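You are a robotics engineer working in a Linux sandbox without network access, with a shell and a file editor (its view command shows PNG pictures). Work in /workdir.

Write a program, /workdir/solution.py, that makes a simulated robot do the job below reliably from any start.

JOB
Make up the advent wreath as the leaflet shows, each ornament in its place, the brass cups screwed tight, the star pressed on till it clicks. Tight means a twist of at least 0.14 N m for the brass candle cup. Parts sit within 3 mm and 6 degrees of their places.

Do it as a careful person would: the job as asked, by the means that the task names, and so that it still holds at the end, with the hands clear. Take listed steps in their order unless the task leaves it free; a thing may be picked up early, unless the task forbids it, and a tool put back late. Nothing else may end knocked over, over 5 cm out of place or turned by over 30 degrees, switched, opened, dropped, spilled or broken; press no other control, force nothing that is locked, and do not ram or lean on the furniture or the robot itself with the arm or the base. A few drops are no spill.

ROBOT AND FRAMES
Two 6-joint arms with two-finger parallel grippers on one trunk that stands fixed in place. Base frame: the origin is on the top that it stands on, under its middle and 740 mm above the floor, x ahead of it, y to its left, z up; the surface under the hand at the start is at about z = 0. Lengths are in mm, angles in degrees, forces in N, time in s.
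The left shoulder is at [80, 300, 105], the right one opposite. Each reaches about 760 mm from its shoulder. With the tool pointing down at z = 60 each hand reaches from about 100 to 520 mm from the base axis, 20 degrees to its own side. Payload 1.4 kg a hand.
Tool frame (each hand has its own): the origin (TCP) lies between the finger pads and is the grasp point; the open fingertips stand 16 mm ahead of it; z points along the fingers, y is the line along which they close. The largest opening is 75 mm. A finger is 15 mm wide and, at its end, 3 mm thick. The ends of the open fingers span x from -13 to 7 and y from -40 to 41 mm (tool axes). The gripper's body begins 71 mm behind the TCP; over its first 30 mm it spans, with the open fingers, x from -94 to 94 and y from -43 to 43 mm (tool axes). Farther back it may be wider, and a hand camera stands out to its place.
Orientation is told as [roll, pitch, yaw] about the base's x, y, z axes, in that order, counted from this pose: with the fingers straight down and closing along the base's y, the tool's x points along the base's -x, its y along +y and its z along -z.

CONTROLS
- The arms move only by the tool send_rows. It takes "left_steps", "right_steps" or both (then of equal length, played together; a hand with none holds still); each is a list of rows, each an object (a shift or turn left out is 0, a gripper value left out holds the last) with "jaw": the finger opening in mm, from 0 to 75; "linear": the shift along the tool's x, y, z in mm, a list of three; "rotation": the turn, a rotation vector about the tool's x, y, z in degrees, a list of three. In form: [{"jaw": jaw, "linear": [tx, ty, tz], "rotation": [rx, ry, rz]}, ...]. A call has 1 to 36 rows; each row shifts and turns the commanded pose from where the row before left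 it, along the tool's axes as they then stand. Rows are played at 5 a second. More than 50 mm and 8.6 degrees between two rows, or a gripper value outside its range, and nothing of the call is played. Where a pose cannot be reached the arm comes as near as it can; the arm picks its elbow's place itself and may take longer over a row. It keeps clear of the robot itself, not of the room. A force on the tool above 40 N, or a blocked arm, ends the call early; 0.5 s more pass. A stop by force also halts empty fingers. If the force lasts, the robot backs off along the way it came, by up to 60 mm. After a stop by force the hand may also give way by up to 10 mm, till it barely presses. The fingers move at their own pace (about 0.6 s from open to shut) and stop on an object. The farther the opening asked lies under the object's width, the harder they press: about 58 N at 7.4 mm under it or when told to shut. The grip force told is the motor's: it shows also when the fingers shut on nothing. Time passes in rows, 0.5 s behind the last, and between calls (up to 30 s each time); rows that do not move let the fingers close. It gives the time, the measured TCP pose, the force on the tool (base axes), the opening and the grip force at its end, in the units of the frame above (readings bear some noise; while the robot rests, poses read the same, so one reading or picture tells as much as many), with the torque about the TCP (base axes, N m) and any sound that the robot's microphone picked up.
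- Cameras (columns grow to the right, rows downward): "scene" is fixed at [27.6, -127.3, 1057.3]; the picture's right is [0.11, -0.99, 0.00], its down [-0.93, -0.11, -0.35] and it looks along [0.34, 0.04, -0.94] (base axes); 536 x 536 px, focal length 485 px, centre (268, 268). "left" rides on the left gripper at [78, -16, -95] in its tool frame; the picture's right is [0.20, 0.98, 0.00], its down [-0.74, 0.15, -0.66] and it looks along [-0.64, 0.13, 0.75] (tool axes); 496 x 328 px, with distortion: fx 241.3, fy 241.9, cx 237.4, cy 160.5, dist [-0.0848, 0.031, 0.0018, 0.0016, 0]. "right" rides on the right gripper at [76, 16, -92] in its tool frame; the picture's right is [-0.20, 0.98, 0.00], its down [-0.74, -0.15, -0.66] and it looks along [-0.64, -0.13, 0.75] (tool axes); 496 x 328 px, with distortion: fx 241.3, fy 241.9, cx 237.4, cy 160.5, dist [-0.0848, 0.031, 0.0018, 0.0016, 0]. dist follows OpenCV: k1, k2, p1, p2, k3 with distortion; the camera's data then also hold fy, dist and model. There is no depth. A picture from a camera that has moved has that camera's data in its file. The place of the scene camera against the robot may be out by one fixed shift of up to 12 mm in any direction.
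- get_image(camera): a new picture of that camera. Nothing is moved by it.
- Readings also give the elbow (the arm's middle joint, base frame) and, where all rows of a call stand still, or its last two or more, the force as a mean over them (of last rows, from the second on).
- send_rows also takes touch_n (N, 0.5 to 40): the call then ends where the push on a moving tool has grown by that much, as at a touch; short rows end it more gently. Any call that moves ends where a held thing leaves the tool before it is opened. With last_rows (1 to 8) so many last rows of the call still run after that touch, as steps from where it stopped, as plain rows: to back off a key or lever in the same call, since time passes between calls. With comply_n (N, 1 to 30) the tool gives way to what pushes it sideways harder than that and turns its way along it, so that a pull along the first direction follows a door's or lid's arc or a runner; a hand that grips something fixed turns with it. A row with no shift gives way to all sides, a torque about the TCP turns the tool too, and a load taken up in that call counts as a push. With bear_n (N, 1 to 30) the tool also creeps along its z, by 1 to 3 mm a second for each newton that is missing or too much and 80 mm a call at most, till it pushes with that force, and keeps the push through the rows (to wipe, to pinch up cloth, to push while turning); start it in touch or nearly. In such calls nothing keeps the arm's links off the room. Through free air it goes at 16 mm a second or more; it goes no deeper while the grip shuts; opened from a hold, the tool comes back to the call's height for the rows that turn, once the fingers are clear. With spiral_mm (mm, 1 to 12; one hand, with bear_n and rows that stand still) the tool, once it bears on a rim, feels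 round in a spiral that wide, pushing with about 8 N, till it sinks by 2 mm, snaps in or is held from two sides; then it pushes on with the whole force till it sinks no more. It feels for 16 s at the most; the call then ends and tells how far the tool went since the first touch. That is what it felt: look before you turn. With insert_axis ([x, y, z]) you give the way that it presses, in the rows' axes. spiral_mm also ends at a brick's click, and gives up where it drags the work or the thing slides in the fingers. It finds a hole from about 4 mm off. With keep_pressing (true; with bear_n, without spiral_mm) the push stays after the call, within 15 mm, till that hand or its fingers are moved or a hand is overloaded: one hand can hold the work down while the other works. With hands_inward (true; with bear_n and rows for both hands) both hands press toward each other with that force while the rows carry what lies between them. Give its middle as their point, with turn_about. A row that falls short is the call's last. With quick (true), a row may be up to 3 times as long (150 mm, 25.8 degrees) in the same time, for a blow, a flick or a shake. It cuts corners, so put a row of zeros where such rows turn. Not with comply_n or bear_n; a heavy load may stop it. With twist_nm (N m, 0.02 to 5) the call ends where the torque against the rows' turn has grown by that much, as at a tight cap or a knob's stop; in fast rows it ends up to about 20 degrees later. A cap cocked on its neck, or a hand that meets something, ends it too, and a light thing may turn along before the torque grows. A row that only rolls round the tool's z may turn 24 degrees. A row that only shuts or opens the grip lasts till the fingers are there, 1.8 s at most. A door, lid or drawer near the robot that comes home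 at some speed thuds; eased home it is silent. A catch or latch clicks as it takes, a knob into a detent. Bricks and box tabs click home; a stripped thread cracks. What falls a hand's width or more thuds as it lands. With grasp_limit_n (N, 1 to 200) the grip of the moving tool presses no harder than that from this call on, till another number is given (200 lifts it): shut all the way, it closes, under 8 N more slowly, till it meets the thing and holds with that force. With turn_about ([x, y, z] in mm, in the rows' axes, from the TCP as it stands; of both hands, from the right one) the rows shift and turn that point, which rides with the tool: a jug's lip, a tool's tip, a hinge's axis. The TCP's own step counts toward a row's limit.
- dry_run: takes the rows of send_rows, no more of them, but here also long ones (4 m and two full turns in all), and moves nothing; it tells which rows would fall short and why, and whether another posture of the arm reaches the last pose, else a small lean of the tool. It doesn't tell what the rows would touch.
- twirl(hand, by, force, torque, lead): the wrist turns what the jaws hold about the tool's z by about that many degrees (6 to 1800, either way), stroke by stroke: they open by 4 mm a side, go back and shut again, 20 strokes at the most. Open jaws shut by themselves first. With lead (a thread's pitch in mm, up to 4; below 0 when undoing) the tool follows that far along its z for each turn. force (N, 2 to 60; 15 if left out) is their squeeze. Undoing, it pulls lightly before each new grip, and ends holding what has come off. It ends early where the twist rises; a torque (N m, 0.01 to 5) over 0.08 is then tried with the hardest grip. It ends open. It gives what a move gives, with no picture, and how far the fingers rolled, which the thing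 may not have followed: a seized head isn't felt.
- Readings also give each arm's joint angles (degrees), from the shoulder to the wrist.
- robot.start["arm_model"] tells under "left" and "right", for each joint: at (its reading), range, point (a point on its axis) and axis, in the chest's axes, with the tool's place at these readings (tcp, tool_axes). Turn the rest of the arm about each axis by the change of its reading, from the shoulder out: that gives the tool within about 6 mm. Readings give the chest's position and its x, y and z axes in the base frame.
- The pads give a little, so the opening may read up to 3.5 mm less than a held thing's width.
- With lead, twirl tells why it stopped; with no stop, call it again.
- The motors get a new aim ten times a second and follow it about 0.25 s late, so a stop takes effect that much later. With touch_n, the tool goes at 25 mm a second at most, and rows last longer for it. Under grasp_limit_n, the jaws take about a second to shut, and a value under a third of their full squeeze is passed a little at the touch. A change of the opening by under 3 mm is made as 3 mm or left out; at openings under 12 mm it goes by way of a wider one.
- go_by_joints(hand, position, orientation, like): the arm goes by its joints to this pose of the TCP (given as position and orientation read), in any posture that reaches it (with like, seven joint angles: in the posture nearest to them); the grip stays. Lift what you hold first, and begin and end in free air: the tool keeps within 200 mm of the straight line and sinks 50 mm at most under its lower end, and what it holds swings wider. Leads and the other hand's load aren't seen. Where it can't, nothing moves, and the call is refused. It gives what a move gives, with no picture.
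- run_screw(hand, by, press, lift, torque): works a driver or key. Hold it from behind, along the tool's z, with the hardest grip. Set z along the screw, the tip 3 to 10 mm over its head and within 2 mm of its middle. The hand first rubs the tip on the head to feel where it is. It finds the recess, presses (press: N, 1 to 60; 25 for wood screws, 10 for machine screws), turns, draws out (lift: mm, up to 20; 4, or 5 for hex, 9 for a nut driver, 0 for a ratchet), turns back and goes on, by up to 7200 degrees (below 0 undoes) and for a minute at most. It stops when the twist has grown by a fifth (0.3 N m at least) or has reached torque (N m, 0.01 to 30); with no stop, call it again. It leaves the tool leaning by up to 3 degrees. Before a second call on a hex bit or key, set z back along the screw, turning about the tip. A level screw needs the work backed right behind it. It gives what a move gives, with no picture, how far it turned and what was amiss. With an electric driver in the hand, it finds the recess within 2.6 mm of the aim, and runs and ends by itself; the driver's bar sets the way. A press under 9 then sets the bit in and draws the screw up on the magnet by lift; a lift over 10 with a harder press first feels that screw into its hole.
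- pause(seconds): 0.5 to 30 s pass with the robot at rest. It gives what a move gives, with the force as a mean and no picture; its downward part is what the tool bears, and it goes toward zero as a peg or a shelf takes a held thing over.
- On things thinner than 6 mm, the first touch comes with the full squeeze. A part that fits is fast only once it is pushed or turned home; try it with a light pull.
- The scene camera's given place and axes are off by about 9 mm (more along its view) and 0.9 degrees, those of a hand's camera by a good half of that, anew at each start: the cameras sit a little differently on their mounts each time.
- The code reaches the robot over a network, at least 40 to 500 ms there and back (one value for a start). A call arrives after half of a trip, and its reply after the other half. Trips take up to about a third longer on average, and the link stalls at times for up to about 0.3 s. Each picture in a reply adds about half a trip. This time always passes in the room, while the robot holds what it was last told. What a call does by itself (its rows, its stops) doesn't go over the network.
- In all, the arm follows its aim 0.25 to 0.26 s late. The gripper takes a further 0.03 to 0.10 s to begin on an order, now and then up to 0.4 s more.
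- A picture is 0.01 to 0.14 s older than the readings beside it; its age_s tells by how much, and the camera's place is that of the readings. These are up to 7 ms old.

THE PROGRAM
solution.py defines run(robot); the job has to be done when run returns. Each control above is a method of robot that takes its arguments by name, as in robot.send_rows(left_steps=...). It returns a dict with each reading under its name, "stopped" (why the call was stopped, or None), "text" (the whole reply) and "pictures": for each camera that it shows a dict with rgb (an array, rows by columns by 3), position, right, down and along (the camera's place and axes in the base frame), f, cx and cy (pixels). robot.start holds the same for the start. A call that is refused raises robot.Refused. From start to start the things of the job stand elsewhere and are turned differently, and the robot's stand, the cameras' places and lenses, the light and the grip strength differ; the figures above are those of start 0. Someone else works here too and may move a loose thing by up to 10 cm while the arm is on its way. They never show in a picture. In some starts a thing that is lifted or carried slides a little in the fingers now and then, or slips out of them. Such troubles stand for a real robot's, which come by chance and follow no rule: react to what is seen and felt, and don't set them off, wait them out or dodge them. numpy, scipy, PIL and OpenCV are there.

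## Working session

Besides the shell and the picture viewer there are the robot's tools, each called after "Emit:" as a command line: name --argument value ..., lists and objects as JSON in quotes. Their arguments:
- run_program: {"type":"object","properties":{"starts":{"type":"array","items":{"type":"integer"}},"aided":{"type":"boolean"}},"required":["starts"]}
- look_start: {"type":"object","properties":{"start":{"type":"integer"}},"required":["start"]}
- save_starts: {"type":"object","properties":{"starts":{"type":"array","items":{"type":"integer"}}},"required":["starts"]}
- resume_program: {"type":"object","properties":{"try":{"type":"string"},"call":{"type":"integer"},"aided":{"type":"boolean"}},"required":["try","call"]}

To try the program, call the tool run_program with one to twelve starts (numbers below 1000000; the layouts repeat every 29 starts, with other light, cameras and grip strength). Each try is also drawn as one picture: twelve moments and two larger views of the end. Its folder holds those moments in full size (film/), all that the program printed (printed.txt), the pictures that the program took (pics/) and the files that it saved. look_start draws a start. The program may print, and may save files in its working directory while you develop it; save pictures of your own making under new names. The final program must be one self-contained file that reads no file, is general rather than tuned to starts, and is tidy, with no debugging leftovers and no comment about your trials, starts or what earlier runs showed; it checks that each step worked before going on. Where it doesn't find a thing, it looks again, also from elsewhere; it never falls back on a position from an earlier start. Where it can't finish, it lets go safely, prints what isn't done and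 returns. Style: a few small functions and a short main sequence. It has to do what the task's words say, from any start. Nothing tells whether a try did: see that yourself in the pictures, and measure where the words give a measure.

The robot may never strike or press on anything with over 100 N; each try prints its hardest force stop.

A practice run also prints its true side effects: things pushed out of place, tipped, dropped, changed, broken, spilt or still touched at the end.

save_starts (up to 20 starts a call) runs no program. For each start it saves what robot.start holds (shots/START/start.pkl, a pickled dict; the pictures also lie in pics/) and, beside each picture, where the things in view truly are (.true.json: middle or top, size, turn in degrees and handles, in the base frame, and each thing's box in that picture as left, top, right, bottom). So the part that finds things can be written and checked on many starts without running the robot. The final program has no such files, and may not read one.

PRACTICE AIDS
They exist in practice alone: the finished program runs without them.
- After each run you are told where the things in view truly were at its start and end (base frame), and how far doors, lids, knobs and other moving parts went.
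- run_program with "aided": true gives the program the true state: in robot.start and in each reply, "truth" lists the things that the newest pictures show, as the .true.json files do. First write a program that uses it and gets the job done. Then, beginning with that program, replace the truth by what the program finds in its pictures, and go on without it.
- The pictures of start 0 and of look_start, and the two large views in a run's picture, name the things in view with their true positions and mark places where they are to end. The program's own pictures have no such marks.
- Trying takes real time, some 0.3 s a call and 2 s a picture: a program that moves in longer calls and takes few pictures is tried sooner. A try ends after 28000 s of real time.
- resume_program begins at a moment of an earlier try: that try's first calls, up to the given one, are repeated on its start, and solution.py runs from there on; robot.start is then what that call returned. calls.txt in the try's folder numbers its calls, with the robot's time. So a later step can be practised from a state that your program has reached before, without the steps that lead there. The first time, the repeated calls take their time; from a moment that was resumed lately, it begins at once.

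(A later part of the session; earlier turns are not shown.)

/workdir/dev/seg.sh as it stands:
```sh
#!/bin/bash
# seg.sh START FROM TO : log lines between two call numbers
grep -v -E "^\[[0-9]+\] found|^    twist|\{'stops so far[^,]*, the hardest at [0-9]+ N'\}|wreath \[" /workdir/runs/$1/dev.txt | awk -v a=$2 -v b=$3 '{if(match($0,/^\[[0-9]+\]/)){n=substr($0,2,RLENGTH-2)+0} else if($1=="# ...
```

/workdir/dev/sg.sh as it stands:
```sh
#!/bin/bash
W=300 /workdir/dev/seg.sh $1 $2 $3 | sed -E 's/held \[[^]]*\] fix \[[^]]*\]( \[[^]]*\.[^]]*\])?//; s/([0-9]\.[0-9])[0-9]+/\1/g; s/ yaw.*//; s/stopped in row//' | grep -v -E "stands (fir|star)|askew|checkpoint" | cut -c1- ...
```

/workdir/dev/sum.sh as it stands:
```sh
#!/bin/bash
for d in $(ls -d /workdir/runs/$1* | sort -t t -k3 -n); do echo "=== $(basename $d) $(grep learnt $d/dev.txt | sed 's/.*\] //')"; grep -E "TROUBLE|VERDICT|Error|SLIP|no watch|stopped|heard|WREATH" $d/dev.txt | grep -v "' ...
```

Emit:
run_program --starts '[19,15,24,10,21,26,28,58,72,81,69,70]' --aided true

```text
start 19: the program ran to its end; ended at 2319 s after 956 calls; force stops 0; side effects: none; picture: runs/034_start19/film.png
truly, at the start (base frame, mm): wreath base middle [294.0, 100.0, 21.0], turned -91.0 degrees; red advent candle middle [355.0, 435.0, 58.0], turned -90.0 degrees; red advent candle middle [355.0, 385.0, 58.0], turned -90.0 degrees; red advent candle middle [355.0, 335.0, 58.0], turned -90.0 degrees; red advent candle middle [355.0, 285.0, 58.0], turned -90.0 degrees; pink rose pick middle [449.0, -120.0, 24.0], turned -15.0 degrees; gold bauble pick middle [324.0, -344.0, 28.0], turned 3.0 degrees; pine cone pick middle [461.0, -213.0, 31.0], turned 44.0 degrees; blue bauble pick middle [275.0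, -175.0, 36.0], turned -90.0 degrees; tall wooden fir middle [355.0, -160.0, 65.0], turned -90.0 degrees; brass candle cup middle [179.0, 413.0, 15.0], turned 108.0 degrees; brass candle cup middle [272.0, 457.0, 23.0], turned 164.0 degrees; brass candle cup middle [217.0, 331.0, 15.0], turned 15.0 degrees; brass candle cup middle [450.0, 409.0, 15.0], turned -176.0 degrees; tree star middle [373.0, -318.0, 9.0], turned 105.0 degrees; trimmings board middle [315.0, -200.0, 13.0], turned -90.0 degrees
truly, at the end (base frame, mm): wreath base middle [294.0, 100.0, 21.0], turned -91.0 degrees; red advent candle middle [252.0, 153.0, 95.0], turned -133.0 degrees; red advent candle middle [357.0, 151.0, 95.0], turned 113.0 degrees; red advent candle middle [250.0, 48.0, 95.0], turned 124.0 degrees; red advent candle middle [354.0, 46.0, 95.0], turned 146.0 degrees; pink rose pick middle [231.0, 102.0, 41.0], turned 65.0 degrees; gold bauble pick middle [302.0, 25.0, 44.0], turned 44.0 degrees; pine cone pick middle [378.0, 97.0, 47.0], turned 147.0 degrees; blue bauble pick middle [305.0, 173.0, 44.0], turned -86.0 degrees; tall wooden fir middle [304.0, 99.0, 73.0], turned -59.0 degrees; brass candle cup middle [357.0, 151.0, 49.0], turned -25.0 degrees; brass candle cup middle [355.0, 46.0, 49.0], turned 66.0 degrees; brass candle cup middle [252.0, 153.0, 49.0], turned 1.0 degrees; brass candle cup middle [250.0, 48.0, 49.0], turned 53.0 degrees; tree star middle [304.0, 99.0, 140.0], turned 89.0 degrees; candle board middle [315.0, 360.0, 13.0], turned -90.0 degrees
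The wreath is made up.

start 15: the program ran to its end; ended at 2042 s after 997 calls; force stops 0; side effects: none; picture: runs/034_start15/film.png
truly, at the start (base frame, mm): wreath base middle [362.0, 22.0, 21.0], turned -89.0 degrees; red advent candle middle [405.0, 385.0, 58.0], turned -90.0 degrees; red advent candle middle [405.0, 335.0, 58.0], turned -90.0 degrees; red advent candle middle [405.0, 285.0, 58.0], turned -90.0 degrees; red advent candle middle [405.0, 235.0, 58.0], turned -90.0 degrees; pink rose pick middle [324.0, -276.0, 33.0], turned -90.0 degrees; gold bauble pick middle [325.0, -175.0, 36.0], turned -90.0 degrees; pine cone pick middle [325.0, -325.0, 39.0], turned -90.0 degrees; blue bauble pick middle [489.0, -244.0, 28.0], turned -92.0 degrees; tall wooden fir middle [499.0, -347.0, 57.0], turned -130.0 degrees; brass candle cup middle [325.0, 385.0, 23.0], turned -90.0 degrees; brass candle cup middle [230.0, 393.0, 15.0], turned -119.0 degrees; brass candle cup middle [300.0, 281.0, 23.0], turned -15.0 degrees; brass candle cup middle [502.0, 460.0, 15.0], turned -148.0 degrees; tree star middle [455.0, -153.0, 11.0], turned 113.0 degrees; trimmings board middle [365.0, -250.0, 13.0], turned -90.0 degrees
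truly, at the end (base frame, mm): wreath base middle [362.0, 22.0, 21.0], turned -89.0 degrees; red advent candle middle [318.0, 73.0, 95.0], turned -177.0 degrees; red advent candle middle [423.0, 75.0, 95.0], turned -174.0 degrees; red advent candle middle [320.0, -31.0, 95.0], turned 157.0 degrees; red advent candle middle [424.0, -30.0, 95.0], turned 168.0 degrees; pink rose pick middle [296.0, 19.0, 41.0], turned -83.0 degrees; gold bauble pick middle [373.0, -52.0, 44.0], turned -160.0 degrees; pine cone pick middle [446.0, 24.0, 47.0], turned -65.0 degrees; blue bauble pick middle [370.0, 96.0, 44.0], turned -156.0 degrees; tall wooden fir middle [371.0, 21.0, 73.0], turned -86.0 degrees; brass candle cup middle [425.0, -30.0, 49.0], turned 180.0 degrees; brass candle cup middle [320.0, -31.0, 49.0], turned 130.0 degrees; brass candle cup middle [423.0, 75.0, 49.0], turned -77.0 degrees; brass candle cup middle [318.0, 73.0, 49.0], turned 111.0 degrees; tree star middle [371.0, 21.0, 140.0], turned 91.0 degrees; trimmings board middle [364.0, -250.0, 13.0], turned -90.0 degrees
The wreath is made up.

start 24: the program ran to its end; ended at 2434 s after 926 calls; force stops 0; side effects: none; picture: runs/034_start24/film.png
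truly, at the start (base frame, mm): wreath base middle [354.0, 39.0, 21.0], turned -94.0 degrees; red advent candle middle [405.0, 385.0, 58.0], turned -90.0 degrees; red advent candle middle [405.0, 335.0, 58.0], turned -90.0 degrees; red advent candle middle [405.0, 285.0, 58.0], turned -90.0 degrees; red advent candle middle [405.0, 235.0, 58.0], turned -90.0 degrees; pink rose pick middle [324.0, -276.0, 33.0], turned -90.0 degrees; gold bauble pick middle [325.0, -175.0, 36.0], turned -90.0 degrees; pine cone pick middle [493.0, -157.0, 31.0], turned -53.0 degrees; blue bauble pick middle [523.0, -279.0, 28.0], turned 38.0 degrees; tall wooden fir middle [554.0, -368.0, 17.0], turned -72.0 degrees; brass candle cup middle [298.0, 430.0, 19.0], turned 25.0 degrees; brass candle cup middle [225.0, 281.0, 15.0], turned 10.0 degrees; brass candle cup middle [200.0, 345.0, 15.0], turned -140.0 degrees; brass candle cup middle [484.0, 243.0, 15.0], turned 132.0 degrees; tree star middle [507.0, -218.0, 6.0], turned -177.0 degrees; candle board middle [365.0, 310.0, 13.0], turned -90.0 degrees
truly, at the end (base frame, mm): wreath base middle [354.0, 39.0, 21.0], turned -94.0 degrees; red advent candle middle [405.0, 385.0, 58.0], turned -90.0 degrees; red advent candle middle [405.0, 335.0, 58.0], turned -90.0 degrees; red advent candle middle [405.0, 285.0, 58.0], turned -90.0 degrees; red advent candle middle [405.0, 235.0, 58.0], turned -90.0 degrees; pink rose pick middle [324.0, -276.0, 33.0], turned -90.0 degrees; gold bauble pick middle [325.0, -175.0, 36.0], turned -90.0 degrees; pine cone pick middle [493.0, -157.0, 31.0], turned -53.0 degrees; blue bauble pick middle [523.0, -279.0, 28.0], turned 38.0 degrees; tall wooden fir middle [243.0, -36.0, 17.0],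 turned -1.0 degrees; brass candle cup middle [315.0, 94.0, 49.0], turned -33.0 degrees; brass candle cup middle [308.0, -11.0, 49.0], turned 19.0 degrees; brass candle cup middle [419.0, 87.0, 49.0], turned 106.0 degrees; brass candle cup middle [412.0, -18.0, 49.0], turned 61.0 degrees; tree star middle [507.0, -218.0, 6.0], turned -177.0 degrees; candle board middle [365.0, 310.0, 13.0], turned -90.0 degrees
Stopped: no hand can get at the fir. Not done: fir in seat 8, star in seat 8, blue in seat 2, cone in seat 0, rose in seat 4, gold in seat 6, candle in seat 7, candle in seat 5, candle in seat 1, candle in seat 3

start 10: the program ran to its end; ended at 1921 s after 963 calls; force stops 0; side effects: none; picture: runs/034_start10/film.png
truly, at the start (base frame, mm): wreath base middle [355.0, 3.0, 21.0], turned -94.0 degrees; red advent candle middle [405.0, 335.0, 58.0], turned -90.0 degrees; red advent candle middle [405.0, 285.0, 58.0], turned -90.0 degrees; red advent candle middle [405.0, 235.0, 58.0], turned -90.0 degrees; red advent candle middle [405.0, 185.0, 58.0], turned -90.0 degrees; pink rose pick middle [324.0, -326.0, 33.0], turned -90.0 degrees; gold bauble pick middle [443.0, -409.0, 36.0], turned -139.0 degrees; pine cone pick middle [521.0, -343.0, 31.0], turned 16.0 degrees; blue bauble pick middle [464.0, -187.0, 28.0], turned -65.0 degrees; tall wooden fir middle [371.0, -405.0, 65.0], turned 83.0 degrees; brass candle cup middle [244.0, 423.0, 15.0], turned -14.0 degrees; brass candle cup middle [220.0, 245.0, 15.0], turned 168.0 degrees; brass candle cup middle [325.0, 235.0, 23.0], turned -90.0 degrees; brass candle cup middle [326.0, 403.0, 15.0], turned -61.0 degrees; tree star middle [495.0, -249.0, 6.0], turned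 10.0 degrees; trimmings board middle [365.0, -300.0, 13.0], turned -90.0 degrees
truly, at the end (base frame, mm): wreath base middle [355.0, 3.0, 21.0], turned -94.0 degrees; red advent candle middle [413.0, -54.0, 95.0], turned -81.0 degrees; red advent candle middle [308.0, -46.0, 95.0], turned -62.0 degrees; red advent candle middle [420.0, 50.0, 95.0], turned -53.0 degrees; red advent candle middle [316.0, 58.0, 95.0], turned -116.0 degrees; pink rose pick middle [292.0, 8.0, 41.0], turned 63.0 degrees; gold bauble pick middle [359.0, -72.0, 44.0], turned -51.0 degrees; pine cone pick middle [438.0, -4.0, 47.0], turned 87.0 degrees; blue bauble pick middle [369.0, 76.0, 44.0], turned -61.0 degrees; tall wooden fir middle [364.0, 2.0, 73.0], turned 137.0 degrees; brass candle cup middle [308.0, -46.0, 49.0], turned -113.0 degrees; brass candle cup middle [420.0, 51.0, 49.0], turned 94.0 degrees; brass candle cup middle [316.0, 58.0, 49.0], turned -43.0 degrees; brass candle cup middle [413.0, -54.0, 49.0], turned -176.0 degrees; tree star middle [364.0, 2.0, 140.0], turned -94.0 degrees; trimmings board middle [366.0, -300.0, 13.0], turned -90.0 degrees
The wreath is made up.

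start 21: the program ran to its end; ended at 1591 s after 790 calls; force stops 0; side effects: none; picture: runs/034_start21/film.png
truly, at the start (base frame, mm): wreath base middle [295.0, 43.0, 21.0], turned -90.0 degrees; red advent candle middle [355.0, 385.0, 58.0], turned -90.0 degrees; red advent candle middle [355.0, 335.0, 58.0], turned -90.0 degrees; red advent candle middle [355.0, 285.0, 58.0], turned -90.0 degrees; red advent candle middle [355.0, 235.0, 58.0], turned -90.0 degrees; pink rose pick middle [268.0, -260.0, 33.0], turned -92.0 degrees; gold bauble pick middle [473.0, -294.0, 28.0], turned 161.0 degrees; pine cone pick middle [335.0, -402.0, 31.0], turned 93.0 degrees; blue bauble pick middle [419.0, -282.0, 28.0], turned -17.0 degrees; tall wooden fir middle [445.0, -196.0, 57.0], turned -70.0 degrees; brass candle cup middle [264.0, 418.0, 23.0], turned -171.0 degrees; brass candle cup middle [179.0, 294.0, 15.0], turned 17.0 degrees; brass candle cup middle [191.0, 412.0, 15.0], turned -9.0 degrees; brass candle cup middle [434.0, 321.0, 15.0], turned -19.0 degrees; tree star middle [441.0, -125.0, 6.0], turned -88.0 degrees; candle board middle [315.0, 310.0, 13.0], turned -90.0 degrees
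truly, at the end (base frame, mm): wreath base middle [295.0, 43.0, 21.0], turned -90.0 degrees; red advent candle middle [252.0, 95.0, 95.0], turned -151.0 degrees; red advent candle middle [356.0, 95.0, 95.0], turned 163.0 degrees; red advent candle middle [252.0, -10.0, 95.0], turned 133.0 degrees; red advent candle middle [357.0, -9.0, 95.0], turned 174.0 degrees; pink rose pick middle [229.0, 41.0, 41.0], turned -92.0 degrees; gold bauble pick middle [305.0, -31.0, 44.0], turned -150.0 degrees; pine cone pick middle [378.0, 43.0, 47.0], turned 169.0 degrees; blue bauble pick middle [304.0, 117.0, 44.0], turned 22.0 degrees; tall wooden fir middle [304.0, 42.0, 73.0], turned -39.0 degrees; brass candle cup middle [357.0, -9.0, 49.0], turned 106.0 degrees; brass candle cup middle [252.0, 95.0, 49.0], turned 24.0 degrees; brass candle cup middle [252.0, -10.0, 49.0], turned -167.0 degrees; brass candle cup middle [357.0, 95.0, 49.0], turned -130.0 degrees; tree star middle [304.0, 42.0, 140.0], turned -90.0 degrees; candle board middle [315.0, 310.0, 13.0], turned -90.0 degrees
The wreath is made up.

start 26: the program ran to its end; ended at 2181 s after 1087 calls; force stops 0; side effects: none; picture: runs/034_start26/film.png
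truly, at the start (base frame, mm): wreath base middle [363.0, 52.0, 21.0], turned -89.0 degrees; red advent candle middle [405.0, 385.0, 58.0], turned -90.0 degrees; red advent candle middle [405.0, 335.0, 58.0], turned -90.0 degrees; red advent candle middle [405.0, 285.0, 58.0], turned -90.0 degrees; red advent candle middle [405.0, 235.0, 58.0], turned -90.0 degrees; pink rose pick middle [324.0, -276.0, 33.0], turned -90.0 degrees; gold bauble pick middle [477.0, -223.0, 28.0], turned -119.0 degrees; pine cone pick middle [403.0, -356.0, 39.0], turned -127.0 degrees; blue bauble pick middle [491.0, -131.0, 28.0], turned -47.0 degrees; tall wooden fir middle [518.0, -335.0, 57.0], turned -75.0 degrees; brass candle cup middle [257.0, 325.0, 15.0], turned 0.0 degrees; brass candle cup middle [325.0, 451.0, 15.0], turned 120.0 degrees; brass candle cup middle [325.0, 285.0, 23.0], turned -90.0 degrees; brass candle cup middle [423.0, 463.0, 15.0], turned -76.0 degrees; tree star middle [405.0, -290.0, 26.0], turned -90.0 degrees; candle board middle [365.0, 310.0, 13.0], turned -90.0 degrees
truly, at the end (base frame, mm): wreath base middle [364.0, 52.0, 21.0], turned -89.0 degrees; red advent candle middle [426.0, 1.0, 95.0], turned -93.0 degrees; red advent candle middle [322.0, -2.0, 95.0], turned -60.0 degrees; red advent candle middle [424.0, 105.0, 95.0], turned -95.0 degrees; red advent candle middle [319.0, 103.0, 95.0], turned -83.0 degrees; pink rose pick middle [298.0, 49.0, 41.0], turned -95.0 degrees; gold bauble pick middle [375.0, -22.0, 44.0], turned -83.0 degrees; pine cone pick middle [447.0, 54.0, 47.0], turned -56.0 degrees; blue bauble pick middle [371.0, 126.0, 44.0], turned -101.0 degrees; tall wooden fir middle [373.0, 52.0, 73.0], turned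 -24.0 degrees; brass candle cup middle [322.0, -2.0, 49.0], turned -16.0 degrees; brass candle cup middle [427.0, 1.0, 49.0], turned 49.0 degrees; brass candle cup middle [424.0, 106.0, 49.0], turned -98.0 degrees; brass candle cup middle [319.0, 103.0, 49.0], turned -128.0 degrees; tree star middle [373.0, 52.0, 140.0], turned 91.0 degrees; trimmings board middle [366.0, -250.0, 13.0], turned -90.0 degrees
The wreath is made up.

start 28: the program ran to its end; ended at 2007 s after 961 calls; force stops 0; side effects: none; picture: runs/034_start28/film.png
truly, at the start (base frame, mm): wreath base middle [291.0, 12.0, 21.0], turned -90.0 degrees; red advent candle middle [390.0, 333.0, 58.0], turned -93.0 degrees; red advent candle middle [388.0, 283.0, 58.0], turned -93.0 degrees; red advent candle middle [386.0, 233.0, 58.0], turned -93.0 degrees; red advent candle middle [384.0, 183.0, 58.0], turned -93.0 degrees; pink rose pick middle [396.0, -447.0, 24.0], turned -155.0 degrees; gold bauble pick middle [440.0, -203.0, 28.0], turned 40.0 degrees; pine cone pick middle [478.0, -399.0, 31.0], turned -161.0 degrees; blue bauble pick middle [464.0, -286.0, 28.0], turned -17.0 degrees; tall wooden fir middle [355.0, -251.0, 65.0], turned -90.0 degrees; brass candle cup middle [210.0, 271.0, 15.0], turned -153.0 degrees; brass candle cup middle [328.0, 475.0, 15.0], turned -12.0 degrees; brass candle cup middle [210.0, 341.0, 15.0], turned -15.0 degrees; brass candle cup middle [304.0, 187.0, 23.0], turned -93.0 degrees; tree star middle [264.0, -415.0, 8.0], turned 75.0 degrees; candle board middle [347.0, 260.0, 13.0], turned -93.0 degrees
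truly, at the end (base frame, mm): wreath base middle [291.0, 12.0, 21.0], turned -90.0 degrees; red advent candle middle [353.0, -40.0, 95.0], turned -54.0 degrees; red advent candle middle [248.0, -41.0, 95.0], turned -87.0 degrees; red advent candle middle [352.0, 65.0, 95.0], turned -32.0 degrees; red advent candle middle [248.0, 64.0, 95.0], turned -158.0 degrees; pink rose pick middle [227.0, 9.0, 41.0], turned -25.0 degrees; gold bauble pick middle [301.0, -62.0, 44.0], turned 147.0 degrees; pine cone pick middle [374.0, 12.0, 47.0], turned -51.0 degrees; blue bauble pick middle [300.0, 86.0, 44.0], turned 38.0 degrees; tall wooden fir middle [300.0, 12.0, 73.0], turned -61.0 degrees; brass candle cup middle [248.0, -41.0, 49.0], turned 95.0 degrees; brass candle cup middle [248.0, 64.0, 49.0], turned -132.0 degrees; brass candle cup middle [352.0, 65.0, 49.0], turned -108.0 degrees; brass candle cup middle [353.0, -40.0, 49.0], turned -51.0 degrees; tree star middle [300.0, 12.0, 140.0], turned 90.0 degrees; trimmings board middle [315.0, -291.0, 13.0], turned -90.0 degrees
The wreath is made up.

start 58: the program ran to its end; ended at 2249 s after 1143 calls; force stops 0; side effects: none; picture: runs/034_start58/film.png
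truly, at the start (base frame, mm): wreath base middle [364.0, -28.0, 21.0], turned -90.0 degrees; red advent candle middle [405.0, 335.0, 58.0], turned -90.0 degrees; red advent candle middle [405.0, 285.0, 58.0], turned -90.0 degrees; red advent candle middle [405.0, 235.0, 58.0], turned -90.0 degrees; red advent candle middle [405.0, 185.0, 58.0], turned -90.0 degrees; pink rose pick middle [506.0, -386.0, 24.0], turned -55.0 degrees; gold bauble pick middle [503.0, -450.0, 28.0], turned 175.0 degrees; pine cone pick middle [515.0, -277.0, 31.0], turned 149.0 degrees; blue bauble pick middle [484.0, -187.0, 28.0], turned -8.0 degrees; tall wooden fir middle [405.0, -264.0, 66.0], turned -92.0 degrees; brass candle cup middle [296.0, 325.0, 23.0], turned -169.0 degrees; brass candle cup middle [229.0, 288.0, 15.0], turned 118.0 degrees; brass candle cup middle [375.0, 130.0, 15.0], turned 171.0 degrees; tree star middle [399.0, -375.0, 14.0], turned -23.0 degrees; candle board middle [365.0, 260.0, 13.0], turned -90.0 degrees; trimmings board middle [365.0, -300.0, 13.0], turned -90.0 degrees
truly, at the end (base frame, mm): wreath base middle [364.0, -28.0, 21.0], turned -90.0 degrees; red advent candle middle [320.0, 25.0, 95.0], turned -138.0 degrees; red advent candle middle [425.0, 25.0, 95.0], turned 170.0 degrees; red advent candle middle [321.0, -80.0, 95.0], turned -140.0 degrees; red advent candle middle [425.0, -80.0, 95.0], turned -156.0 degrees; pink rose pick middle [300.0, -27.0, 41.0], turned 77.0 degrees; gold bauble pick middle [374.0, -102.0, 44.0], turned -73.0 degrees; pine cone pick middle [447.0, -27.0, 47.0], turned -113.0 degrees; blue bauble pick middle [372.0, 46.0, 44.0], turned -91.0 degrees; tall wooden fir middle [373.0, -28.0, 73.0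], turned -62.0 degrees; brass candle cup middle [321.0, -80.0, 49.0], turned 156.0 degrees; brass candle cup middle [425.0, 25.0, 49.0], turned -40.0 degrees; brass candle cup middle [321.0, 24.0, 49.0], turned 32.0 degrees; brass candle cup middle [426.0, -80.0, 49.0], turned 137.0 degrees; tree star middle [373.0, -28.0, 140.0], turned -90.0 degrees; trimmings board middle [365.0, -300.0, 13.0], turned -90.0 degrees
The wreath is made up.

start 72: the program ran to its end; ended at 1729 s after 864 calls; force stops 0; side effects: none; picture: runs/034_start72/film.png
truly, at the start (base frame, mm): wreath base middle [327.0, 108.0, 21.0], turned -90.0 degrees; red advent candle middle [406.0, 441.0, 58.0], turned -88.0 degrees; red advent candle middle [407.0, 391.0, 58.0], turned -88.0 degrees; red advent candle middle [409.0, 342.0, 58.0], turned -88.0 degrees; red advent candle middle [410.0, 292.0, 58.0], turned -88.0 degrees; pink rose pick middle [485.0, -302.0, 24.0], turned -127.0 degrees; gold bauble pick middle [489.0, -222.0, 28.0], turned 135.0 degrees; pine cone pick middle [381.0, -322.0, 39.0], turned -120.0 degrees; blue bauble pick middle [316.0, -196.0, 36.0], turned -90.0 degrees; tall wooden fir middle [467.0, -77.0, 57.0], turned 178.0 degrees; brass candle cup middle [294.0, 484.0, 19.0], turned 154.0 degrees; brass candle cup middle [202.0, 337.0, 15.0], turned -117.0 degrees; brass candle cup middle [228.0, 461.0, 15.0], turned -174.0 degrees; brass candle cup middle [507.0, 434.0, 15.0], turned 177.0 degrees; tree star middle [481.0, -151.0, 6.0], turned -149.0 degrees; trimmings board middle [356.0, -221.0, 13.0], turned -90.0 degrees
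truly, at the end (base frame, mm): wreath base middle [327.0, 109.0, 21.0], turned -90.0 degrees; red advent candle middle [284.0, 161.0, 95.0], turned -142.0 degrees; red advent candle middle [388.0, 161.0, 95.0], turned 168.0 degrees; red advent candle middle [283.0, 56.0, 95.0], turned 144.0 degrees; red advent candle middle [388.0, 56.0, 95.0], turned 166.0 degrees; pink rose pick middle [262.0, 107.0, 41.0], turned -38.0 degrees; gold bauble pick middle [336.0, 35.0, 44.0], turned -166.0 degrees; pine cone pick middle [410.0, 109.0, 47.0], turned 33.0 degrees; blue bauble pick middle [336.0, 183.0, 44.0], turned -88.0 degrees; tall wooden fir middle [336.0, 109.0, 73.0], turned -158.0 degrees; brass candle cup middle [284.0, 161.0, 49.0], turned 63.0 degrees; brass candle cup middle [284.0, 56.0, 49.0], turned 135.0 degrees; brass candle cup middle [388.0, 56.0, 49.0], turned 150.0 degrees; brass candle cup middle [388.0, 161.0, 49.0], turned 88.0 degrees; tree star middle [336.0, 109.0, 140.0], turned -90.0 degrees; trimmings board middle [356.0, -220.0, 13.0], turned -90.0 degrees
The wreath is made up.

start 81: the program ran to its end; ended at 1859 s after 896 calls; force stops 0; side effects: none; picture: runs/034_start81/film.png
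truly, at the start (base frame, mm): wreath base middle [268.0, -102.0, 21.0], turned -84.0 degrees; red advent candle middle [355.0, 235.0, 58.0], turned -90.0 degrees; red advent candle middle [355.0, 185.0, 58.0], turned -90.0 degrees; red advent candle middle [355.0, 135.0, 58.0], turned -90.0 degrees; red advent candle middle [355.0, 85.0, 58.0], turned -90.0 degrees; pink rose pick middle [445.0, -291.0, 24.0], turned -115.0 degrees; gold bauble pick middle [275.0, -325.0, 36.0], turned -90.0 degrees; pine cone pick middle [463.0, -532.0, 31.0], turned 14.0 degrees; blue bauble pick middle [275.0, -375.0, 36.0], turned -90.0 degrees; tall wooden fir middle [355.0, -360.0, 65.0], turned -90.0 degrees; brass candle cup middle [152.0, 237.0, 15.0], turned 22.0 degrees; brass candle cup middle [196.0, 298.0, 15.0], turned 0.0 degrees; brass candle cup middle [170.0, 146.0, 15.0], turned 151.0 degrees; brass candle cup middle [275.0, 85.0, 23.0], turned -90.0 degrees; tree star middle [408.0, -398.0, 11.0], turned 66.0 degrees; trimmings board middle [315.0, -400.0, 13.0], turned -90.0 degrees
truly, at the end (base frame, mm): wreath base middle [267.0, -102.0, 21.0], turned -84.0 degrees; red advent candle middle [323.0, -44.0, 95.0], turned -87.0 degrees; red advent candle middle [219.0, -55.0, 95.0], turned -99.0 degrees; red advent candle middle [230.0, -159.0, 95.0], turned -118.0 degrees; red advent candle middle [334.0, -148.0, 95.0], turned -142.0 degrees; pink rose pick middle [204.0, -111.0, 41.0], turned -21.0 degrees; gold bauble pick middle [284.0, -175.0, 44.0], turned 91.0 degrees; pine cone pick middle [350.0, -95.0, 47.0], turned 151.0 degrees; blue bauble pick middle [269.0, -28.0, 44.0], turned 52.0 degrees; tall wooden fir middle [276.0, -101.0, 73.0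], turned -45.0 degrees; brass candle cup middle [219.0, -54.0, 49.0], turned -94.0 degrees; brass candle cup middle [323.0, -44.0, 49.0], turned -89.0 degrees; brass candle cup middle [334.0, -148.0, 49.0], turned 102.0 degrees; brass candle cup middle [230.0, -159.0, 49.0], turned -147.0 degrees; tree star middle [276.0, -101.0, 140.0], turned 96.0 degrees; trimmings board middle [315.0, -400.0, 13.0], turned -90.0 degrees
The wreath is made up.

start 69: the program ran to its end; ended at 2402 s after 1017 calls; force stops 0; side effects: none; picture: runs/034_start69/film.png
truly, at the start (base frame, mm): wreath base middle [335.0, 50.0, 21.0], turned -86.0 degrees; red advent candle middle [405.0, 385.0, 58.0], turned -90.0 degrees; red advent candle middle [405.0, 335.0, 58.0], turned -90.0 degrees; red advent candle middle [405.0, 285.0, 58.0], turned -90.0 degrees; red advent candle middle [405.0, 235.0, 58.0], turned -90.0 degrees; pink rose pick middle [471.0, -214.0, 24.0], turned -127.0 degrees; gold bauble pick middle [465.0, -356.0, 28.0], turned 43.0 degrees; pine cone pick middle [461.0, -424.0, 31.0], turned 46.0 degrees; blue bauble pick middle [339.0, -333.0, 36.0], turned -3.0 degrees; tall wooden fir middle [392.0, -206.0, 65.0], turned -89.0 degrees; brass candle cup middle [246.0, 459.0, 15.0], turned 117.0 degrees; brass candle cup middle [235.0, 272.0, 15.0], turned -23.0 degrees; brass candle cup middle [325.0, 285.0, 23.0], turned -90.0 degrees; brass candle cup middle [325.0, 235.0, 23.0], turned -90.0 degrees; tree star middle [355.0, -398.0, 6.0], turned -87.0 degrees; candle board middle [365.0, 310.0, 13.0], turned -90.0 degrees
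truly, at the end (base frame, mm): wreath base middle [335.0, 49.0, 21.0], turned -86.0 degrees; red advent candle middle [288.0, 98.0, 95.0], turned -151.0 degrees; red advent candle middle [392.0, 107.0, 95.0], turned 152.0 degrees; red advent candle middle [296.0, -6.0, 95.0], turned 136.0 degrees; red advent candle middle [400.0, 2.0, 95.0], turned -156.0 degrees; pink rose pick middle [271.0, 43.0, 41.0], turned -24.0 degrees; gold bauble pick middle [350.0, -24.0, 44.0], turned -177.0 degrees; pine cone pick middle [418.0, 55.0, 47.0], turned 111.0 degrees; blue bauble pick middle [338.0, 124.0, 44.0], turned -66.0 degrees; tall wooden fir middle [344.0, 51.0, 73.0], turned -62.0 degrees; brass candle cup middle [400.0, 2.0, 49.0], turned -7.0 degrees; brass candle cup middle [296.0, -6.0, 49.0], turned -101.0 degrees; brass candle cup middle [288.0, 98.0, 49.0], turned -44.0 degrees; brass candle cup middle [392.0, 106.0, 49.0], turned -49.0 degrees; tree star middle [344.0, 51.0, 140.0], turned 95.0 degrees; trimmings board middle [353.0, -246.0, 13.0], turned -89.0 degrees
The wreath is made up.

start 70: the program ran to its end; ended at 1815 s after 894 calls; force stops 0; side effects: none; picture: runs/034_start70/film.png
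truly, at the start (base frame, mm): wreath base middle [335.0, -72.0, 21.0], turned -90.0 degrees; red advent candle middle [405.0, 285.0, 58.0], turned -90.0 degrees; red advent candle middle [405.0, 235.0, 58.0], turned -90.0 degrees; red advent candle middle [405.0, 185.0, 58.0], turned -90.0 degrees; red advent candle middle [405.0, 135.0, 58.0], turned -90.0 degrees; pink rose pick middle [315.0, -503.0, 24.0], turned 136.0 degrees; gold bauble pick middle [496.0, -312.0, 28.0], turned -56.0 degrees; pine cone pick middle [385.0, -454.0, 39.0], turned -30.0 degrees; blue bauble pick middle [325.0, -325.0, 36.0], turned -90.0 degrees; tall wooden fir middle [406.0, -309.0, 65.0], turned -87.0 degrees; brass candle cup middle [220.0, 340.0, 15.0], turned -82.0 degrees; brass candle cup middle [320.0, 210.0, 23.0], turned -19.0 degrees; brass candle cup middle [204.0, 207.0, 15.0], turned -118.0 degrees; brass candle cup middle [350.0, 319.0, 23.0], turned -154.0 degrees; tree star middle [513.0, -484.0, 6.0], turned -61.0 degrees; trimmings board middle [365.0, -350.0, 13.0], turned -90.0 degrees
truly, at the end (base frame, mm): wreath base middle [335.0, -72.0, 21.0], turned -90.0 degrees; red advent candle middle [292.0, -125.0, 95.0], turned -88.0 degrees; red advent candle middle [396.0, -19.0, 95.0], turned -72.0 degrees; red advent candle middle [292.0, -20.0, 95.0], turned -112.0 degrees; red advent candle middle [397.0, -124.0, 95.0], turned -109.0 degrees; pink rose pick middle [269.0, -74.0, 41.0], turned -64.0 degrees; gold bauble pick middle [345.0, -146.0, 44.0], turned -11.0 degrees; pine cone pick middle [418.0, -72.0, 47.0], turned 102.0 degrees; blue bauble pick middle [344.0, 2.0, 44.0], turned -132.0 degrees; tall wooden fir middle [344.0, -72.0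, 73.0], turned -49.0 degrees; brass candle cup middle [291.0, -20.0, 49.0], turned 174.0 degrees; brass candle cup middle [396.0, -19.0, 49.0], turned 6.0 degrees; brass candle cup middle [397.0, -124.0, 49.0], turned -151.0 degrees; brass candle cup middle [292.0, -124.0, 49.0], turned 179.0 degrees; tree star middle [344.0, -72.0, 140.0], turned -90.0 degrees; trimmings board middle [365.0, -350.0, 13.0], turned -90.0 degrees
The wreath is made up.
```

```bash
cd /workdir; W=150 dev/sum.sh 034
```

```text
=== 034_start10 0.56 20
[568]  [('star', 8)] the fingers closed to 0.0 mm instead of 7
VERDICT OK clock 1921.0 cpu 139
=== 034_start15 0.62 20
   # 82 left w 0.0 {'stopped': 'stopped in row 4 (left hand): the held thing left the tool; the commanded pose is now the measure
[82]  [('cup', 7)] the left arm did not arrive: stopped in row 4 (left hand): the held thing left the tool; the commanded pose is now the measured one
[553]  [('star', 8)] the star is not where it was
VERDICT OK clock 2042.3 cpu 174
=== 034_start19 0.69 20
   # 350 left w 8.2 {'stopped': 'stopped in row 4 (left hand): the held thing left the tool; the commanded pose is now the measure
[350]  [('cup', 3)] the left arm did not arrive: stopped in row 4 (left hand): the held thing left the tool; the commanded pose is now the measured on
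[548]  [('star', 8)] the fingers closed to 23.8 mm instead of 33
VERDICT OK clock 2318.3 cpu 164
=== 034_start21 0.6 20
VERDICT OK clock 1591.0 cpu 116
=== 034_start24 0.62 20
   # 475 left w 0.0 {'stopped': 'stopped in row 9 (left hand): the held thing left the tool; the commanded pose is now the measure
[475]  [('fir', 8)] the left arm did not arrive: stopped in row 9 (left hand): the held thing left the tool; the commanded pose is now the measured on
[545]  [('fir', 8)] the fir is not where it was
[627]  [('fir', 8)] no hand can get at the fir
[695]  [('fir', 8)] no hand can get at the fir
[767]  [('fir', 8)] the fingers closed to 0.0 mm instead of 19.5
[850]  [('fir', 8)] the fingers closed to 0.0 mm instead of 19.5
[920]  [('fir', 8)] no hand can get at the fir
VERDICT ['candle1 off 149 z 8.0 tilt 0 yaw 4.0', 'candle3 off 168 z 8.0 tilt 0 yaw 4.0', 'candle5 off 264 z 8.0 tilt 0 yaw 4.0', 'candle7 off 253 z 8.
=== 034_start26 0.58 20
   # 365 left w 0.0 {'stopped': 'stopped in row 4 (left hand): the held thing left the tool; the commanded pose is now the measure
[365]  [('cup', 1)] the left arm did not arrive: stopped in row 4 (left hand): the held thing left the tool; the commanded pose is now the measured on
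[517]  [('cup', 3)] the cup is not where it was
VERDICT OK clock 2180.5 cpu 163
=== 034_start28 0.64 20
[76]  [('cup', 7)] the cup is not where it was
[465]  [('cup', 3)] the cup is not in the fingers as it should be
VERDICT ['rose4 off 3 z 17.0 tilt 0 yaw 65.0'] clock 2006.9 cpu 168
=== 034_start58 0.55 20
[265]  [('cup', 1)] the cup is not where it was
[612]  [('star', 8)] the star does not stand in its seat
[699]  [('star', 8)] the fingers closed to 0.0 mm instead of 33
[957]   no watch the left arm did not arrive: out of reach
VERDICT OK clock 2248.5 cpu 189
=== 034_start69 0.62 20
[449]  [('star', 8)] the star is not where it was
VERDICT OK clock 2401.3 cpu 160
=== 034_start70 0.48 20
VERDICT OK clock 1815.4 cpu 131
=== 034_start72 0.58 20
VERDICT OK clock 1729.2 cpu 120
=== 034_start81 0.56 20
[352]  [('cup', 3)] the cup is not where it was
[858]   no watch no clear way for the right arm
VERDICT ['rose4 off 3 z 17.0 tilt 0 yaw 63.0'] clock 1859.2 cpu 149
```

```bash
cd /workdir; C=170 dev/sg.sh 034_start24 400 930 | head -120
```

```text
[400] stands cup 3 [0.1 0.0 0.2] tilt 0.5 fix 1.2 like 0.9 | err [-1. -0. 0.] tilt 0 foot 38.0
[403] stroke 204 [-0.6 -0.6 -1.1] 0.1 [1.7, -0.8, 0.1] False | err [-1. -0. 0.] tilt 0 foot 38.0
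[448] stroke 1452 [ 0.2 -0.0 -0.7] 0.3 [-2.3, 2.1, -0.7] True | err [-1. -0. 4.] tilt 0 foot 34.0
[452] stands cup 3 [-0.2 -0.3 -2.3] tilt 0.4 fix 1.0 like 0.9 | err [-1. -0. 2.] tilt 0 foot 34.0
[453] take fir right [ 504.0 -379.6 30.3] 103 grip 2 spare 14 lean 120
[455] seen [-1.6 0.3 2.1] 104 0.9 1.0 | err [1. 1. 3.] tilt 103 foot -25.0
[457] at [6.2 3.6 3.6] [6.9, -0.1, 1.5]
[460] held [6.1 2.7 0.1] 2.7 True 0.9 29.6 | err [1. 1. 2.] tilt 101 foot 23.0
[461] put down fir [ 204.5 -119.7 30.1] 103
[462] held [ 0.6 0.0 -1.0] 0.2 True 0.9 29.6 | err [-1. -0. 1.] tilt 102 foot 13.0
[467] take fir left [ 204.5 -119.7 30.1] 103 grip 1 spare 9 lean -60
[469] seen [-1.1 -3.5 1.2 ] 102 0.8 0.9 | err [-1. 4. 2.] tilt 102 foot -27.0
[471] at [ 0.8 -2.1 0.0] [0.7, 1.9, 6.1]
[474] held [-0.7 -4.4 -0.5] 2.8 True 0.8 17.7 | err [-1. 2. 1.] tilt 102 foot 9.0
 # 475 left f [-0.3, -0.1, -0.7] w 0.0 {'stopped': ' 9 (left hand): the held thing left the tool; the commanded pose is now the measure
[475] TROUBLE [('fir', 8)] the left arm did not arrive:  9 (left hand): the held thing left the tool; the commanded pose is now the measured one
[543] take fir right [250.2 -9.8 6.1 ] 0 grip 0 spare 20 lean 24
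[545] seen [ 0.6 -3.0 0.6] 0 0.4 0.5 | err [ 6. 23. 47.] tilt 103 foot -20.0
[545] TROUBLE [('fir', 8)] the fir is not where it was
[627] TROUBLE [('fir', 8)] no hand can get at the fir
[692] take fir right [213.4 28.3 22.1] 88 grip 0 spare 8 lean -60
[694] seen [ 4.8 -23.5 -4.7 ] 101 0.3 0.9 | err [-5. 2. 0.] tilt 103 foot -20.0
[694] tight now
[695] TROUBLE [('fir', 8)] no hand can get at the fir
[762] take fir left [246.7 -11.9 4.8] 0 grip 0 spare 20 lean 24
[764] seen [ 3.3 -3.2 2.5] 0 0.6 0.6 | err [ 5. 20. 47.] tilt 103 foot -20.0
[766] at [ 0.1 0.1 -0.8] [3.1, -5.0, 3.1]
[767] TROUBLE [('fir', 8)] the fingers closed to 0.0 mm instead of 19.5
[835] take fir left [248.4 -11.2 5.5] 0 grip 0 spare 20 lean 24
[837] seen [-1.1 1.9 -1.8] 0 0.6 0.6 | err [ 2. 26. 44.] tilt 103 foot -20.0
[839] seen [-0.8 0.1 -0.5] 0 0.5 0.5 | err [ 2. 26. 43.] tilt 103 foot -20.0
[839] tight now
[840] take fir left [246.4 -9.1 3.1] 0 grip 0 spare 20 lean 24
[842] seen [ 0.9 0.5 -0.1 ] 0 0.6 0.6 | err [ 3. 27. 43.] tilt 103 foot -20.0
[844] seen [ 0.2 -1.2 -0.5] 0 0.5 0.5 | err [ 3. 26. 42.] tilt 103 foot -20.0
[844] tight now
[845] take fir left [247.6 -9.8 2.5 ] 0 grip 0 spare 20 lean 24
[847] seen [0.1 1.0 0.2] 0 0.6 0.5 | err [ 3. 27. 43.] tilt 103 foot -20.0
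[849] at [-0.1 0.2 -1.6] [1.0, -1.3, 1.7]
[850] TROUBLE [('fir', 8)] the fingers closed to 0.0 mm instead of 19.5
[917] take fir right [248.3 -8.3 4.4] 0 grip 0 spare 20 lean 24
[919] seen [ 7.0 -5.5 -35.9] 111 0.1 0.7 | err [10. 28. -1.] tilt 103 foot -20.0
[919] tight now
[920] TROUBLE [('fir', 8)] no hand can get at the fir
VERDICT ['candle1 off 149 z 8.0 tilt 0
```

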